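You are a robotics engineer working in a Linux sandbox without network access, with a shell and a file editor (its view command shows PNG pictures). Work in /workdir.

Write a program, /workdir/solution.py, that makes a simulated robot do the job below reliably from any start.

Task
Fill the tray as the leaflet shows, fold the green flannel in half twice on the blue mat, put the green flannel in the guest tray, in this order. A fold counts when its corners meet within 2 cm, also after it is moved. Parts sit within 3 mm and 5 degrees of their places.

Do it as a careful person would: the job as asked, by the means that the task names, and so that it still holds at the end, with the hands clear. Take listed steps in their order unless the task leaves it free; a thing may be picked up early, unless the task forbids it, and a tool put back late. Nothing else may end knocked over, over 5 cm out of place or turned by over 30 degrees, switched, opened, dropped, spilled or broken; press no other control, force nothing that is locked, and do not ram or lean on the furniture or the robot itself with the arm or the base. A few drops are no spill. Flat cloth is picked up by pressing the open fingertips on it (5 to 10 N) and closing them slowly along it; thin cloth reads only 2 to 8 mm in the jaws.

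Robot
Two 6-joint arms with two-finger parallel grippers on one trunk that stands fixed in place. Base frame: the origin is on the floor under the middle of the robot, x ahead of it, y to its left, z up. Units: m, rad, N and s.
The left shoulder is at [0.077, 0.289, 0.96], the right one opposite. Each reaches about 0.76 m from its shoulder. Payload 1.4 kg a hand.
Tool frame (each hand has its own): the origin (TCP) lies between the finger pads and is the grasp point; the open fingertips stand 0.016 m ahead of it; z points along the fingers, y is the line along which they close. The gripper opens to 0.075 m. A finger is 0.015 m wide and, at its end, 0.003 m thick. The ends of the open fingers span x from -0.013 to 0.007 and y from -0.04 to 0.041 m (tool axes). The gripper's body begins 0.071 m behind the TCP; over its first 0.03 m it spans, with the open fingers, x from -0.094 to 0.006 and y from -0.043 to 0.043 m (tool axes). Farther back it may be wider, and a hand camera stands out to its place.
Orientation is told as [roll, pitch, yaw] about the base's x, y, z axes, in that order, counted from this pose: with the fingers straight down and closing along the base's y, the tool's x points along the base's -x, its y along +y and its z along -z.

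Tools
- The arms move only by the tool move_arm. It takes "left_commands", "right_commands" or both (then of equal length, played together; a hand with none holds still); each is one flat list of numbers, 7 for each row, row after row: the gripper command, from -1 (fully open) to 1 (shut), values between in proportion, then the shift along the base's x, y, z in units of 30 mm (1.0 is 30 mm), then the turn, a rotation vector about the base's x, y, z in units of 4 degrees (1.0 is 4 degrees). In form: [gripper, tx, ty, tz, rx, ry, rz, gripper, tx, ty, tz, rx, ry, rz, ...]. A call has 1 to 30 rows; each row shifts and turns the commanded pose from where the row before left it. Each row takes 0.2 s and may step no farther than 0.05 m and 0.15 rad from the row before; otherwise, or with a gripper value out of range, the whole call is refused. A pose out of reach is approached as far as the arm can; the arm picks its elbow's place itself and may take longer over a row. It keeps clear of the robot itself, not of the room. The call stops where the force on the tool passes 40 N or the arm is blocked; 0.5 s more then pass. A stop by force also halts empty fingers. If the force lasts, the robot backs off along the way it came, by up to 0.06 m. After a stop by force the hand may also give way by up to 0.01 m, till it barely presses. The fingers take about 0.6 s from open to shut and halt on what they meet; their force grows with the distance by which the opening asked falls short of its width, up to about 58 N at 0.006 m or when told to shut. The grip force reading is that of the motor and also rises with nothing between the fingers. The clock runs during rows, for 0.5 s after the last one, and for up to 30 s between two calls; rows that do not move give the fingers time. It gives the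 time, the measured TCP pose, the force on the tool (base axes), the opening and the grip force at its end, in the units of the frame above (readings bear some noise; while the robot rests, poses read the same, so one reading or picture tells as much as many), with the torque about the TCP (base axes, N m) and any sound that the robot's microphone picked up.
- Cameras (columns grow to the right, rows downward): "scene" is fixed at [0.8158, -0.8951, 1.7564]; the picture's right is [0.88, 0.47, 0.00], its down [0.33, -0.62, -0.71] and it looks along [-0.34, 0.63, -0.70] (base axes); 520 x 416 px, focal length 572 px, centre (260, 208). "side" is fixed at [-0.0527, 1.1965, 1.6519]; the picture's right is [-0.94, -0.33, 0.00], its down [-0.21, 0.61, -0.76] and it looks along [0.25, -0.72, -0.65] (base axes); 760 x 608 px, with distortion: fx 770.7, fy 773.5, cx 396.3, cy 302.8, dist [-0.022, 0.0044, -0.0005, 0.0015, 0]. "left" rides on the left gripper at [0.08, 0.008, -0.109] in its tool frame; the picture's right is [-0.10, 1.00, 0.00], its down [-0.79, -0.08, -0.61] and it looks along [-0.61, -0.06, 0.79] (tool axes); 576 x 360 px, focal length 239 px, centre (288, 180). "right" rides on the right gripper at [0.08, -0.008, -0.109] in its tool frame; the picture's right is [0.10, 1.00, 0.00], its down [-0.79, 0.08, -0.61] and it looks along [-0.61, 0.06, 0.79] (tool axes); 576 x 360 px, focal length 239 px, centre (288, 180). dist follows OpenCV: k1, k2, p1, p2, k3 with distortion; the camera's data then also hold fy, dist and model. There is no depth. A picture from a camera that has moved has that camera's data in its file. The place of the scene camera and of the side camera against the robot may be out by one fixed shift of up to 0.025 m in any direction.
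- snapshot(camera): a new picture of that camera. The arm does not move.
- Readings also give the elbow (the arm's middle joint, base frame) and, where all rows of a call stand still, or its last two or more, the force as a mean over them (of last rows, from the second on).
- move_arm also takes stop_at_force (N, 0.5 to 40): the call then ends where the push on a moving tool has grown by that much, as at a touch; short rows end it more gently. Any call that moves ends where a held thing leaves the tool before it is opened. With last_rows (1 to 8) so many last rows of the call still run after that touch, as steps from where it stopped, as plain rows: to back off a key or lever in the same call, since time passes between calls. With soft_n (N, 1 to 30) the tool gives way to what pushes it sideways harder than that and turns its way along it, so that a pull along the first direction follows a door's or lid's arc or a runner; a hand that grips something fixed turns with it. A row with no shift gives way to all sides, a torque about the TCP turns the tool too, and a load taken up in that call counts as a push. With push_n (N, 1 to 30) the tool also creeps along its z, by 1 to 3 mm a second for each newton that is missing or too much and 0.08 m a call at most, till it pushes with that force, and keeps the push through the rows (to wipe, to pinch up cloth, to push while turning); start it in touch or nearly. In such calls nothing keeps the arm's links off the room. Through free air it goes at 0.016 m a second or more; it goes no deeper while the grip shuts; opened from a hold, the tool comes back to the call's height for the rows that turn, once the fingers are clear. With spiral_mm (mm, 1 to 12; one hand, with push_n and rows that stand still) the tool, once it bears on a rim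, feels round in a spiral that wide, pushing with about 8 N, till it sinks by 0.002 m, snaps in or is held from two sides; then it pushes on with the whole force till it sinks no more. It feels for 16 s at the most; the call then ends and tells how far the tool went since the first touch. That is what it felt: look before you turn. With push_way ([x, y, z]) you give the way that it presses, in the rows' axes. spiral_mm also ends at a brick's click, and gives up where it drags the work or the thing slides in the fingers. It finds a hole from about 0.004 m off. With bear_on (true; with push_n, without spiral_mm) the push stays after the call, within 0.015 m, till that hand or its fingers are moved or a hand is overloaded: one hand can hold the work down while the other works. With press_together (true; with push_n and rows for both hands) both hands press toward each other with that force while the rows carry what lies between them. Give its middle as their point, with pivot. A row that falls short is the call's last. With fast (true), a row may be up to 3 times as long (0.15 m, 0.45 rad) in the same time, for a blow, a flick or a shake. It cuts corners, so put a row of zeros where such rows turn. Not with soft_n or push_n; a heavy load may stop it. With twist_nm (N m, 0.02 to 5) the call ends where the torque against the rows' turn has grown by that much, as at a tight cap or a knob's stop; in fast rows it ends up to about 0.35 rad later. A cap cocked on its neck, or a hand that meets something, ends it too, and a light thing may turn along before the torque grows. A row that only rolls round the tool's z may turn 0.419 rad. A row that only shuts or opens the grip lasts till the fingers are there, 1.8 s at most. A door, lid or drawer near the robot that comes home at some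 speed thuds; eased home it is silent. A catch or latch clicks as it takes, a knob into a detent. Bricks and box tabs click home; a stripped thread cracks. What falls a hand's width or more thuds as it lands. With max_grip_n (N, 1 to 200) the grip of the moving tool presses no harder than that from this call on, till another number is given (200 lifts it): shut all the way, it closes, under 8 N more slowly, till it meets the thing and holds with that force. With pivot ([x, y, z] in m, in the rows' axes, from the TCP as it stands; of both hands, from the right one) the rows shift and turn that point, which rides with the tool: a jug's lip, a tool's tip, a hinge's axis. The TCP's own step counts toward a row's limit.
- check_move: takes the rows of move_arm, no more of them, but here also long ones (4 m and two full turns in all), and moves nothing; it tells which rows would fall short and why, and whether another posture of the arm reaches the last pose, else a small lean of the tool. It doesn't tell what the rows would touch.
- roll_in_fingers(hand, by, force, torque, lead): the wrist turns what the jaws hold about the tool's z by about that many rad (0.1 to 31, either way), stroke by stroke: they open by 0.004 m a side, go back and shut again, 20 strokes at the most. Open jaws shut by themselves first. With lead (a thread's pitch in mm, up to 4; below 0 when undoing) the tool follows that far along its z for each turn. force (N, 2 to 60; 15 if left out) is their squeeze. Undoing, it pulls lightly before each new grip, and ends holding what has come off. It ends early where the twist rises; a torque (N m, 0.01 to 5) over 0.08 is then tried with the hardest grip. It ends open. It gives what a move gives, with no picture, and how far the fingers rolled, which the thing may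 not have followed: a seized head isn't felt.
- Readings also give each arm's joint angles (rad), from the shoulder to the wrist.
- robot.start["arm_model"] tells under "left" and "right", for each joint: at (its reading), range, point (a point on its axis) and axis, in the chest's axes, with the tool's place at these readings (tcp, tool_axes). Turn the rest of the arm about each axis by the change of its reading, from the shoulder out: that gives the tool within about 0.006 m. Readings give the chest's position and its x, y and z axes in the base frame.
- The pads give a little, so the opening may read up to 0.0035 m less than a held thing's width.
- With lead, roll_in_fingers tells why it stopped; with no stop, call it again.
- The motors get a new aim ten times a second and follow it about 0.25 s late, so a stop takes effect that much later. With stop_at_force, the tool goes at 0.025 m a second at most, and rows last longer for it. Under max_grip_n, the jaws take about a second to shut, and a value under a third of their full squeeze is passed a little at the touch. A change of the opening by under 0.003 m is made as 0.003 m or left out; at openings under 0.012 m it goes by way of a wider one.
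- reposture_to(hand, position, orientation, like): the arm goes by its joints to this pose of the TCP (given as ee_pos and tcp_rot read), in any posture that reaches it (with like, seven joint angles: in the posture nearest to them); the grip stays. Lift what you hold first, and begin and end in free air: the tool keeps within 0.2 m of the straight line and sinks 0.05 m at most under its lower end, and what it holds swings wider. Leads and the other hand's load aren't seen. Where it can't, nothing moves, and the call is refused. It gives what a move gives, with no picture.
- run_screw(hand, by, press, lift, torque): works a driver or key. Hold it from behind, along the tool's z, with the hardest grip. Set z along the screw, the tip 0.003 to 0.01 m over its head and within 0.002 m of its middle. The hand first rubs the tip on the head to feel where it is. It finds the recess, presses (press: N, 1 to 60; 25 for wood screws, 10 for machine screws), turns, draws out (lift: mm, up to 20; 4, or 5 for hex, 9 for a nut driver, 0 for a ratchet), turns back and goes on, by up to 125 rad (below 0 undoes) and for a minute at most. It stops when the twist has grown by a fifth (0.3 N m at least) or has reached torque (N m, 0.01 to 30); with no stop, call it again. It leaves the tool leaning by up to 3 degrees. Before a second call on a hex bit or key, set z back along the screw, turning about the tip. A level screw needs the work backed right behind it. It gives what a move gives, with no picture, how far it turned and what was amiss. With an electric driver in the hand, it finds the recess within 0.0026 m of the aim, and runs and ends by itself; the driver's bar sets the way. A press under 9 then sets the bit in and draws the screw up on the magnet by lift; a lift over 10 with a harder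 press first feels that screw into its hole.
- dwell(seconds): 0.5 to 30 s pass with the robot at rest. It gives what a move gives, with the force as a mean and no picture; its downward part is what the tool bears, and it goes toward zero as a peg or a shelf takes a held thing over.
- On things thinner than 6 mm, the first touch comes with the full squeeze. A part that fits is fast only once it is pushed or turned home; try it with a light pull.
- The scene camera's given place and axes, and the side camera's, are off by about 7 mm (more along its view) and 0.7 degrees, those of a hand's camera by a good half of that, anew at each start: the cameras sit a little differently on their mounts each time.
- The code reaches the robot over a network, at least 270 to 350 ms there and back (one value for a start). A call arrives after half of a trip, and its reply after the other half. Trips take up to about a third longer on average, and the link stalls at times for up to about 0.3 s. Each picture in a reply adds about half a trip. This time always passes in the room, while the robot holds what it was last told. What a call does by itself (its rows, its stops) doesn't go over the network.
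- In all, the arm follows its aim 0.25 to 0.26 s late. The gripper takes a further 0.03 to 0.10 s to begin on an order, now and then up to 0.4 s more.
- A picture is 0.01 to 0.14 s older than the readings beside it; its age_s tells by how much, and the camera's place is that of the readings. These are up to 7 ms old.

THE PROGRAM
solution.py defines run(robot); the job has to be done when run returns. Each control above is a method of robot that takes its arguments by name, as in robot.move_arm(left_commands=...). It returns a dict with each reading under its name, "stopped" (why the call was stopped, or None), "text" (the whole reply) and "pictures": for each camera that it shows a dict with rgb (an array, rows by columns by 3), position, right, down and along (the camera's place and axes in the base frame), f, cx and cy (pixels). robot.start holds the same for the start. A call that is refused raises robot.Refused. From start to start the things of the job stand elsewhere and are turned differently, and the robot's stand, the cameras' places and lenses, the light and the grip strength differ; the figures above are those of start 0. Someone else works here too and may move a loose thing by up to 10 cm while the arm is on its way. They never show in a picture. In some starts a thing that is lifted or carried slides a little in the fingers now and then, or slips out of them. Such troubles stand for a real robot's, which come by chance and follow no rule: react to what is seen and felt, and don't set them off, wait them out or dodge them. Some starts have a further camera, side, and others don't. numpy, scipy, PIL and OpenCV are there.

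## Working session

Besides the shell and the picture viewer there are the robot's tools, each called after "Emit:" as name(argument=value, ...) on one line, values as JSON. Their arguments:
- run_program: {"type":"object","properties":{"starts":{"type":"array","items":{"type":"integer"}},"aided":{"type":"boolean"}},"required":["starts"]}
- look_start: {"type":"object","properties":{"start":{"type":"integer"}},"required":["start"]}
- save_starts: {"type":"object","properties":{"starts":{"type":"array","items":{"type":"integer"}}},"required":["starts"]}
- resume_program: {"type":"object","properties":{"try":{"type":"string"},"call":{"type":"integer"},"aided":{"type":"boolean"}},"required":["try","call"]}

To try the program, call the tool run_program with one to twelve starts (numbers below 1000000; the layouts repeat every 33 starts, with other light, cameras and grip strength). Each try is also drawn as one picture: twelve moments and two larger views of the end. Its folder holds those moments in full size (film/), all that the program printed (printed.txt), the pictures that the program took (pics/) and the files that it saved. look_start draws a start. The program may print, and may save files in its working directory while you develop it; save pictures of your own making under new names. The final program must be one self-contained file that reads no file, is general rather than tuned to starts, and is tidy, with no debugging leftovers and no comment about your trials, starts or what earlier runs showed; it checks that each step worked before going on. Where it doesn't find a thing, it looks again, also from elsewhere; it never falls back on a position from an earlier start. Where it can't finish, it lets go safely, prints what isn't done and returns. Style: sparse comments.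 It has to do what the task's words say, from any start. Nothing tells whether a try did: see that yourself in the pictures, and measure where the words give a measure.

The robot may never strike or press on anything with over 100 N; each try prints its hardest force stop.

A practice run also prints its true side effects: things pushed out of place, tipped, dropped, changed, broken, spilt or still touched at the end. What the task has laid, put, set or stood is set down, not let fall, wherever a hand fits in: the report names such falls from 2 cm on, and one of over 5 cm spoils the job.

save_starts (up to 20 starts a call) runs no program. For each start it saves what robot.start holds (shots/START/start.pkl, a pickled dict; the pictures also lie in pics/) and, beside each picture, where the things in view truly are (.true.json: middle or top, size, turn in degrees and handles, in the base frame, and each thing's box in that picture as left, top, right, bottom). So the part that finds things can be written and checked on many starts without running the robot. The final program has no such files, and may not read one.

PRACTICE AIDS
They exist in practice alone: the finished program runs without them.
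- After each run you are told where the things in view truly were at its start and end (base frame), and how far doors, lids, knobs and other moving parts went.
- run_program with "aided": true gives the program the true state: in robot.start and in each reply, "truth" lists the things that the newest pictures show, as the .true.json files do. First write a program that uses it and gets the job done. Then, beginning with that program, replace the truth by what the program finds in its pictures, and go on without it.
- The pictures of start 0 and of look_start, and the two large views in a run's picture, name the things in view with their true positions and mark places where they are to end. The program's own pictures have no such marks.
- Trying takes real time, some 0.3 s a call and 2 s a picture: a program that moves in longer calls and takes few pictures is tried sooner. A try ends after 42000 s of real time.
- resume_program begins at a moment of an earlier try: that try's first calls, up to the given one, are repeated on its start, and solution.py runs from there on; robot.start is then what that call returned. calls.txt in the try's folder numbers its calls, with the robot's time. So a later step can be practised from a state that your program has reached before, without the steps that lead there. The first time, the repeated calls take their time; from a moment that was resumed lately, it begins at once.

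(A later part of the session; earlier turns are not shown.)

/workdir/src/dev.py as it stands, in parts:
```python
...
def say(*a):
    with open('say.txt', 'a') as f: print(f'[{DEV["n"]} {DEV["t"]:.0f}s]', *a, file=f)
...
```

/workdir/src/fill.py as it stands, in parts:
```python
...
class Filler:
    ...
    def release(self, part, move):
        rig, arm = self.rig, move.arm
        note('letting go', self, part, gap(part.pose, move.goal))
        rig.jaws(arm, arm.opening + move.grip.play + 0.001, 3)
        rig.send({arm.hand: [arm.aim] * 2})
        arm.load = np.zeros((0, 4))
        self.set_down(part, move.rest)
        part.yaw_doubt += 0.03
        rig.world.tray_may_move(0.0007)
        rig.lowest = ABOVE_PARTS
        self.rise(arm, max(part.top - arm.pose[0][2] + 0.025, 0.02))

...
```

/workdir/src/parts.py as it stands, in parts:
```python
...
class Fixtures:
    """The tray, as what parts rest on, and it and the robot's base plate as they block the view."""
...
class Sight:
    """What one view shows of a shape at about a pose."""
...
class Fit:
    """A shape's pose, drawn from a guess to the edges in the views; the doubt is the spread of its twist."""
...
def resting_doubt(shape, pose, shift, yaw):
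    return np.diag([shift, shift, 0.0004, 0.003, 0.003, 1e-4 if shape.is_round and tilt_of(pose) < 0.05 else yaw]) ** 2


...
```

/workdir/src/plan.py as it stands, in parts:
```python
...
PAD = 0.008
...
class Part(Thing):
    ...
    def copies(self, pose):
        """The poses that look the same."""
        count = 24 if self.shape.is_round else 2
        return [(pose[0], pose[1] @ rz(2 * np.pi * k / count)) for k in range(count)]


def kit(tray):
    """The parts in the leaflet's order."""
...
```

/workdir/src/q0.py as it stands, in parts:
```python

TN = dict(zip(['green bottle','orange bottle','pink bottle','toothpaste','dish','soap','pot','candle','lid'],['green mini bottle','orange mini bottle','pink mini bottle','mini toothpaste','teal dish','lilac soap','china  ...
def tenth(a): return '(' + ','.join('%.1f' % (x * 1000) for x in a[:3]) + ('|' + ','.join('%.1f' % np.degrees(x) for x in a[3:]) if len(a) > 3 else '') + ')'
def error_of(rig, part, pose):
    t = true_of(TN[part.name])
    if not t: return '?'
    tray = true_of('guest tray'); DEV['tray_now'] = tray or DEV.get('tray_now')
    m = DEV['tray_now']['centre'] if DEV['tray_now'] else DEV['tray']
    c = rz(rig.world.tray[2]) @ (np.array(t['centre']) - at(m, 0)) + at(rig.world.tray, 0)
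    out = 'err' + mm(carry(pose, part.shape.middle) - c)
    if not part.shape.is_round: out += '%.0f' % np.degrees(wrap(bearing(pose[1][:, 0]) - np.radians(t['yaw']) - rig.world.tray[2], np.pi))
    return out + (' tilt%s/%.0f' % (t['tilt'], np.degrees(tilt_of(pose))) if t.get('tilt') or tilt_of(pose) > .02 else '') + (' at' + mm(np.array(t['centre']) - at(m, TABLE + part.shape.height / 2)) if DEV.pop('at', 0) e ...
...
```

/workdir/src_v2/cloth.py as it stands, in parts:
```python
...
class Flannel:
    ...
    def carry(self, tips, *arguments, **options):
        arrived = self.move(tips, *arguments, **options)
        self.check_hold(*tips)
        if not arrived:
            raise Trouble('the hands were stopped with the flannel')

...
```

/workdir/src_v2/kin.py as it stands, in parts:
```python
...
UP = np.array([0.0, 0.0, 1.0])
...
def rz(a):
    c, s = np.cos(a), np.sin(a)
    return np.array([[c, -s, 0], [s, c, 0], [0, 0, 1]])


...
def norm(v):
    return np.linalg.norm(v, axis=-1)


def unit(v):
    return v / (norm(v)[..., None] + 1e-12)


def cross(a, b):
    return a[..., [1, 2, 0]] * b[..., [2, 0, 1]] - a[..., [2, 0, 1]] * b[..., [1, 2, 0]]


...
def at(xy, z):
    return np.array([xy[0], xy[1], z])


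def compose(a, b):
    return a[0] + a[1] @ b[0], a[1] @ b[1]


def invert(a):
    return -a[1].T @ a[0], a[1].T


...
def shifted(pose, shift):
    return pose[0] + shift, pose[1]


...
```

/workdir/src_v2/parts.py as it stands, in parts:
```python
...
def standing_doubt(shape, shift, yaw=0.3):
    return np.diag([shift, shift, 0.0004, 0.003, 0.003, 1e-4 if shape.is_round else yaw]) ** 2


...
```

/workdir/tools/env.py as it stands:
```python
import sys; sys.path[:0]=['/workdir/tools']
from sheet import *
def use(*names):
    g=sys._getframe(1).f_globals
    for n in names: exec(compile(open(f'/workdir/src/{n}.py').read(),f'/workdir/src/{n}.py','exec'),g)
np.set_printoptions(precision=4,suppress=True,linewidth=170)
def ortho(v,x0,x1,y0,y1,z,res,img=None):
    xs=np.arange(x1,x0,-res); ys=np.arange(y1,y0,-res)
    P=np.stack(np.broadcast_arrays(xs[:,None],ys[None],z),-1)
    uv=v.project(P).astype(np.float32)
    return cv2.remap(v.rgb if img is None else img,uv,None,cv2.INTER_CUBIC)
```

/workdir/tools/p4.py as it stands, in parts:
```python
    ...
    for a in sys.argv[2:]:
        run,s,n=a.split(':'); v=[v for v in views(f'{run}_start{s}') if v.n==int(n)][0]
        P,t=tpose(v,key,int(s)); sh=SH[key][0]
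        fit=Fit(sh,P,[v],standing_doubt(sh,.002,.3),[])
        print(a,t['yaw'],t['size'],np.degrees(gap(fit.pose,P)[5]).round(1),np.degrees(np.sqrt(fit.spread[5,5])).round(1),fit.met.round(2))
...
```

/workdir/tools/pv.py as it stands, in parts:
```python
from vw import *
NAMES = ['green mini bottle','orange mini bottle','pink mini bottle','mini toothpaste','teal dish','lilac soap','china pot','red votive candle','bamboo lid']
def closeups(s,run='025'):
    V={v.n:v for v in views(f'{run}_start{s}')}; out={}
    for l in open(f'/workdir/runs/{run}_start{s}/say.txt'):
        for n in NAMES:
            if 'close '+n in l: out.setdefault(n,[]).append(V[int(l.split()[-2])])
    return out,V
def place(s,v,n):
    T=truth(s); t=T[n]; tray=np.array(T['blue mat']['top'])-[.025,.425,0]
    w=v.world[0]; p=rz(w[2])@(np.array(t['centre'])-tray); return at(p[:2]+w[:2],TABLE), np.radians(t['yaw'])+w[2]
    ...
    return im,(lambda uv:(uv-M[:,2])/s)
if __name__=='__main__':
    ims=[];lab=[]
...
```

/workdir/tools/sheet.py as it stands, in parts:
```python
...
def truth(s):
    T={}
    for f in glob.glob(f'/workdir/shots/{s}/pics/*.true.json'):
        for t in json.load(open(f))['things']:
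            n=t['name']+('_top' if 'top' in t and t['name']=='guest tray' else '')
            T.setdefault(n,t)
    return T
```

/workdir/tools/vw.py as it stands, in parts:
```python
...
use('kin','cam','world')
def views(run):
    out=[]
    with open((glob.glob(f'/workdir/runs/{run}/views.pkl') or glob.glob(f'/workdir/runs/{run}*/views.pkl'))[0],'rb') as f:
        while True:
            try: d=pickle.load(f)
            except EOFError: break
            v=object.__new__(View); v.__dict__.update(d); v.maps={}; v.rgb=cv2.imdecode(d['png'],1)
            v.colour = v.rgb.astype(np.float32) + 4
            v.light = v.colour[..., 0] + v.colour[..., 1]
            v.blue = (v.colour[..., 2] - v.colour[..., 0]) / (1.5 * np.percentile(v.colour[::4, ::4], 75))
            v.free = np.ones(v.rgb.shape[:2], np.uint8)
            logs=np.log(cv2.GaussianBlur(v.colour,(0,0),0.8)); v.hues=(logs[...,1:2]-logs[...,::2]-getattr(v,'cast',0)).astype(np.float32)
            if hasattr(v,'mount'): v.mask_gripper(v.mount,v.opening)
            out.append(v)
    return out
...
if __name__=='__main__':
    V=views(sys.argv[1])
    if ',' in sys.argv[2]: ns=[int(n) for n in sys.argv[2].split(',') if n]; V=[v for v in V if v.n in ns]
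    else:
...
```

```bash
cd /workdir/tools; cat > p5.py <<'E'
"""Replay the fits of each lift with other priors."""
from pv import *
use('rig','parts','plan')
import re,collections
TN=dict(zip(['green bottle','orange bottle','pink bottle','toothpaste','dish','soap','pot','candle','lid'],NAMES))
class W: pass
def lifts(run,s):
    V={v.n:v for v in views(f'{run}_start{s}')}; cur=None; out=[]
    for l in open(f'/workdir/runs/{run}_start{s}/say.txt'):
        m=re.match(r'\[(\d+) \S+\] (plan|refit|gripped|held|letting go|trouble) (green bottle|orange bottle|pink bottle|\w+)(.*)',l)
        if not m: continue
        n,tag,name,rest=int(m[1]),m[2],m[3],m[4]
        if tag=='plan': cur=dict(name=name,s=s,plan=rest.strip(),steps=[]) if 'grip' in rest else None
        elif cur and name==cur['name']:
            if tag=='trouble': cur=None
            elif tag=='letting go': out.append(cur); cur=None
            else: cur['steps'].append((tag,V[n]))
    return out
def true_pose(v,part,s):
    t=[t for t in v.truth if t['name']==TN[part.name]]
    if not t: return None
    t=t[0]; tr=[x for x in v.truth if x['name']=='guest tray' and 'centre' in x]; m=np.array(tr[0]['centre']) if tr else np.array(truth(s)['blue mat']['top'])-[.025,.425,0]
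    w=v.world[0]; c=rz(w[2])@(np.array(t['centre'])-at(m,0))+at(w,0)
    return c-part.shape.middle,rz(np.radians(t['yaw'])+w[2])
def replay(L,zd=.0004,xy=(.003,.002,.002),gxy=.001,gz=.0004,h=((0.0003,0.006,0.006),(0.0004,0.08,None),(0.005,0.08,None)),hand=(0,.06,.14),lev=.4):
    w=W(); tray=Fixtures(w); part=[p for p in kit(tray) if p.name==L['name']][0]; sh=part.shape
    grip=part.grips[int(L['plan'].split('grip')[1][0])]
    pose=true_pose(L['steps'][0][1],part,L['s']); k=0
    if pose is None: return None
    for tag,v in L['steps']:
        w.tray=v.world[0]; sc=[tray]
        if tag=='refit':
            d=resting_doubt(sh,pose,xy[min(k,2)],.02); d[2,2]=zd**2; k+=1
            f=Fit(sh,pose,[v],d,sc); pose=f.pose if f.merit>.16 else pose
        elif tag=='gripped':
            c=v.tool[1][:,1]; pad=min((carry(cp,grip.point) for cp in part.copies(pose)),key=lambda p:norm(p-v.tool[0]))
            pose=shifted(pose,c*(c@(v.tool[0]-pad))); d=resting_doubt(sh,pose,gxy,.015); d[2,2]=gz**2
            f=Fit(sh,pose,[v],d,sc,(4,3,2,2)); pose=f.pose if f.merit>.16 else pose; local=compose(invert(v.tool),pose)
        else:
            pose=compose(v.tool,local); pad,c=carry(v.tool,PAD*UP),v.tool[1][:,1]; level,sag=unit(cross(c,UP)),.04 if grip.width<.006 else .008
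            fits=[]
            for slide,pivot,rock in h:
                tw=[np.r_[a,0,0,0] for a in (slide*UP,lev*slide*level,.0003*c)]+[np.r_[cross(a,pose[0]-pad),a] for a in (pivot*c,(rock or sag)*level,.006*UP)]
                fits.append(Fit(sh,pose,[v],np.transpose(tw)@tw,sc,(9,6,4,3,2,2)[3*(pivot<.01):]))
            f=fits[np.argmax([f.met-a for f,a in zip(fits,hand)])]; pose=f.pose if f.merit>.16 else pose; local=compose(invert(v.tool),pose)
    T=true_pose(v,part,L['s'])
    if T is None: return None
    e=carry(pose,sh.middle)-carry(T,sh.middle); c=v.tool[1][:,1]
    return np.array([e@cross(c,UP),e@c,e[2]])*1000
ALL=[L for s in (31,24,38,20,27,1,5,3) for L in lifts('030',s)]
def test(**kw):
    E=collections.defaultdict(list)
    for L in ALL:
        e=replay(L,**kw)
        if e is not None: E[L['name'].split()[-1]].append(e)
    a=np.vstack([np.array(e) for e in E.values()])
    print(kw,'rms',np.sqrt((a**2).mean(0)).round(2),' '.join('%s %.1f±%.1f(%.1f)'%(k[:4],np.mean(e,0)[0],np.std(e,0)[0],np.abs(e)[:,0].max()) for k,e in E.items()),flush=True)
if __name__=='__main__':
    test(); test(zd=.001); test(zd=.002); test(zd=.002,gz=.001); test(zd=.001,xy=(.003,.001,.001)); test(zd=.002,xy=(.002,.001,.001),gxy=.0005,gz=.0005)
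E
time python3 p5.py
```

```text
bash: 10343 Killed                     python3 p5.py

real	2m31.407s
user	0m12.472s
sys	0m47.649s
```

```bash
cd /workdir/tools; python3 - <<'E'
s=open('vw.py').read()
s=s.replace("def views(run):","def views(run,ns=None):").replace("            v=object.__new__(View)","            if ns is not None and d['n'] not in ns: continue\n            v=object.__new__(View)")
s=s.replace("    V=views(sys.argv[1])\n","    V=views(sys.argv[1],[int(n) for n in sys.argv[2].split(',') if n] if ',' in sys.argv[2] else range(int(sys.argv[2]),int(sys.argv[3])+1))\n")
open('vw.py','w').write(s)
s=open('p4.py').read().replace("standing_doubt(sh,.002,.3)","resting_doubt(sh,P,.002,.3)").replace("v=[v for v in views(f'{run}_start{s}') if v.n==int(n)][0]","v=views(f'{run}_start{s}',[int(n)])[0]")
open('p4.py','w').write(s)
s=open('p5.py').read()
s=s.replace("V={v.n:v for v in views(f'{run}_start{s}')}; ","").replace("(tag,V[n])","(tag,n)")
s=s[:s.index("ALL=[")]+'''def test(configs,runs):
    E=[collections.defaultdict(list) for c in configs]
    for run,s in runs:
        for L in lifts(run,s):
            V={v.n:v for v in views(f'{run}_start{s}',[n for t,n in L['steps']])}; L['steps']=[(t,V[n]) for t,n in L['steps']]
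            for kw,e in zip(configs,E):
                r=replay(L,**kw)
                if r is not None: e[L['name'].split()[-1]].append(r)
            L['steps']=None
    for kw,e_ in zip(configs,E):
        a=np.vstack([np.array(e) for e in e_.values()])
        print(kw,'rms',np.sqrt((a**2).mean(0)).round(2),'\\n   ',' '.join('%s %.1f±%.1f(%.1f)'%(k[:4],np.mean(e,0)[0],np.std(e,0)[0],np.abs(e)[:,0].max()) for k,e in e_.items()),flush=True)
if __name__=='__main__':
    test(eval(sys.argv[1]),[('030',s) for s in (31,24,38,20,27,1,5,3)])
'''
open('p5.py','w').write(s)
E
time python3 p5.py "[{},dict(zd=.001),dict(zd=.002),dict(zd=.002,gz=.001),dict(zd=.001,xy=(.003,.001,.001)),dict(zd=.002,xy=(.002,.001,.001),gxy=.0005,gz=.0005)]"
```

```text
{} rms [1.45 0.69 0.66] 
    bott 1.0±1.0(3.1) pot 1.6±0.5(2.7) dish 0.2±0.8(1.3) cand -0.3±0.6(1.8) soap 1.0±1.4(4.7) lid 1.4±0.5(2.3) toot 1.5±0.9(2.8)
{'zd': 0.001} rms [1.46 0.62 0.76] 
    bott 1.0±1.1(3.4) pot 1.3±0.6(2.6) dish 0.8±0.8(1.8) cand 0.4±0.5(0.9) soap 1.0±1.4(3.9) lid 1.1±0.4(1.6) toot 1.5±1.0(2.8)
{'zd': 0.002} rms [1.5  0.63 0.81] 
    bott 1.0±1.2(3.5) pot 1.4±0.6(2.6) dish 0.8±1.0(1.9) cand 0.4±0.7(1.3) soap 1.0±1.5(3.7) lid 1.0±0.4(1.6) toot 1.6±0.9(2.8)
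{'zd': 0.002, 'gz': 0.001} rms [1.46 0.62 0.81] 
    bott 1.0±1.2(3.5) pot 1.3±0.6(2.6) dish 0.9±0.9(1.9) cand 0.3±0.8(1.7) soap 1.0±1.4(2.8) lid 1.0±0.4(1.6) toot 1.5±1.0(2.6)
{'zd': 0.001, 'xy': (0.003, 0.001, 0.001)} rms [1.26 0.64 0.7 ] 
    bott 0.8±1.1(3.4) pot 1.2±0.6(2.4) dish 0.6±0.7(1.4) cand 0.1±0.5(0.8) soap 0.8±1.0(1.8) lid 1.0±0.3(1.4) toot 1.4±0.9(2.6)
{'zd': 0.002, 'xy': (0.002, 0.001, 0.001), 'gxy': 0.0005, 'gz': 0.0005} rms [1.27 0.63 0.79] 
    bott 0.8±1.1(3.0) pot 1.0±0.7(2.2) dish 1.0±1.1(2.3) cand 0.2±0.5(0.8) soap 0.6±1.1(2.0) lid 0.9±0.3(1.3) toot 1.3±0.9(2.5)
real	2m10.770s
user	2m9.081s
sys	0m0.608s
```

```bash
cd /workdir/tools; python3 - <<'E'
s=open('p5.py').read()
s=s.replace("def replay(L,","BETA=[0]\n_find=Sight.find\ndef find_(self,pose,reach):\n    _find(self,pose,reach); self.found=self.found+BETA[0]*self.normals\nSight.find=find_\ndef replay(L,beta=0,").replace("    w=W();","    BETA[0]=beta; w=W();").replace("zd=.0004,xy=(.003,.002,.002),gxy=.001","zd=.001,xy=(.003,.0012,.001),gxy=.0006")
open('p5.py','w').write(s)
E
time python3 p5.py "[{},dict(beta=.15),dict(beta=.3),dict(beta=.15,hand=(0,.1,.2)),dict(beta=.15,h=((0.0003,0.006,0.006),(0.0003,0.04,None),(0.004,0.04,None)),lev=.2),dict(beta=.15,zd=.0006)]"; python3 p4.py candle 030:5:337 030:5:339 030:38:340
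```

```text
{} rms [1.24 0.64 0.71] 
    bott 0.9±1.1(3.4) pot 1.2±0.7(2.5) dish 0.6±0.7(1.4) cand 0.1±0.4(0.8) soap 0.7±0.9(1.8) lid 1.0±0.3(1.4) toot 1.3±0.9(2.6)
{'beta': 0.15} rms [1.02 0.68 0.67] 
    bott 0.5±1.1(3.3) pot 0.6±0.7(1.7) dish 0.2±1.1(2.0) cand -0.4±0.4(1.1) soap 0.6±0.7(1.6) lid 0.5±0.3(0.9) toot 1.0±0.9(1.9)
{'beta': 0.3} rms [0.98 0.69 0.73] 
    bott 0.2±1.1(3.7) pot -0.0±0.6(1.2) dish 0.1±1.2(1.8) cand -0.8±0.4(1.6) soap 0.5±0.8(2.6) lid 0.1±0.4(0.5) toot 0.6±0.9(1.6)
{'beta': 0.15, 'hand': (0, 0.1, 0.2)} rms [0.99 0.69 0.67] 
    bott 0.5±1.1(3.3) pot 0.6±0.7(1.7) dish -0.0±0.9(1.2) cand -0.4±0.4(1.1) soap 0.5±0.7(1.6) lid 0.5±0.3(0.9) toot 0.7±1.0(1.9)
{'beta': 0.15, 'h': ((0.0003, 0.006, 0.006), (0.0003, 0.04, None), (0.004, 0.04, None)), 'lev': 0.2} rms [0.98 0.69 0.67] 
    bott 0.5±1.1(3.7) pot 0.6±0.7(1.7) dish -0.0±0.9(1.2) cand -0.3±0.4(1.1) soap 0.6±0.7(1.6) lid 0.5±0.3(0.8) toot 0.5±0.9(1.9)
{'beta': 0.15, 'zd': 0.0006} rms [1.06 0.69 0.63] 
    bott 0.5±1.1(3.7) pot 0.9±0.6(2.2) dish 0.0±0.9(1.2) cand -0.4±0.3(1.0) soap 0.6±0.8(2.4) lid 0.8±0.5(1.8) toot 0.9±0.8(1.9)
030:5:337 -137.0 [0.038, 0.038, 0.027] 0.0 0.0 0.18
030:5:339 -137.0 [0.038, 0.038, 0.027] 0.0 0.0 0.26
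030:38:340 -141.0 [0.038, 0.038, 0.027] -0.0 0.0 0.23
real	1m55.077s
user	1m54.953s
sys	0m0.280s
```

```bash
cd /workdir && ls && wc -l src/*.py && cat mk.sh
```

```text
__pycache__
mk.sh
pics
runs
shots
solution.py
src
src_v1
src_v2
start0
tools
v
   135 src/cam.py
   388 src/cloth.py
    58 src/dev.py
   376 src/fill.py
   242 src/kin.py
   149 src/outline.py
    38 src/p1.py
    32 src/p2.py
   352 src/parts.py
   180 src/plan.py
    25 src/q0.py
     5 src/q1.py
   356 src/rig.py
    30 src/setup.py
   278 src/world.py
    16 src/x1.py
    40 src/x2.py
   180 src/x3.py
    18 src/x3b.py
    42 src/x4.py
    25 src/x5.py
    21 src/x6.py
    24 src/x7.py
    45 src/x_base.py
    62 src/y0.py
    43 src/y1.py
    23 src/y2.py
    34 src/y3.py
    35 src/z0.py
    42 src/z1.py
    20 src/z2.py
    25 src/z3.py
    40 src/z4.py
    45 src/z5.py
  3424 total
#!/bin/bash
# usage: mk.sh part part ... (after the core)
cd /workdir; f=""; for n in kin cam world rig "$@"; do f="$f src/$n.py"; done; cat $f > solution.py; python3 -m py_compile solution.py && wc -l solution.py
```

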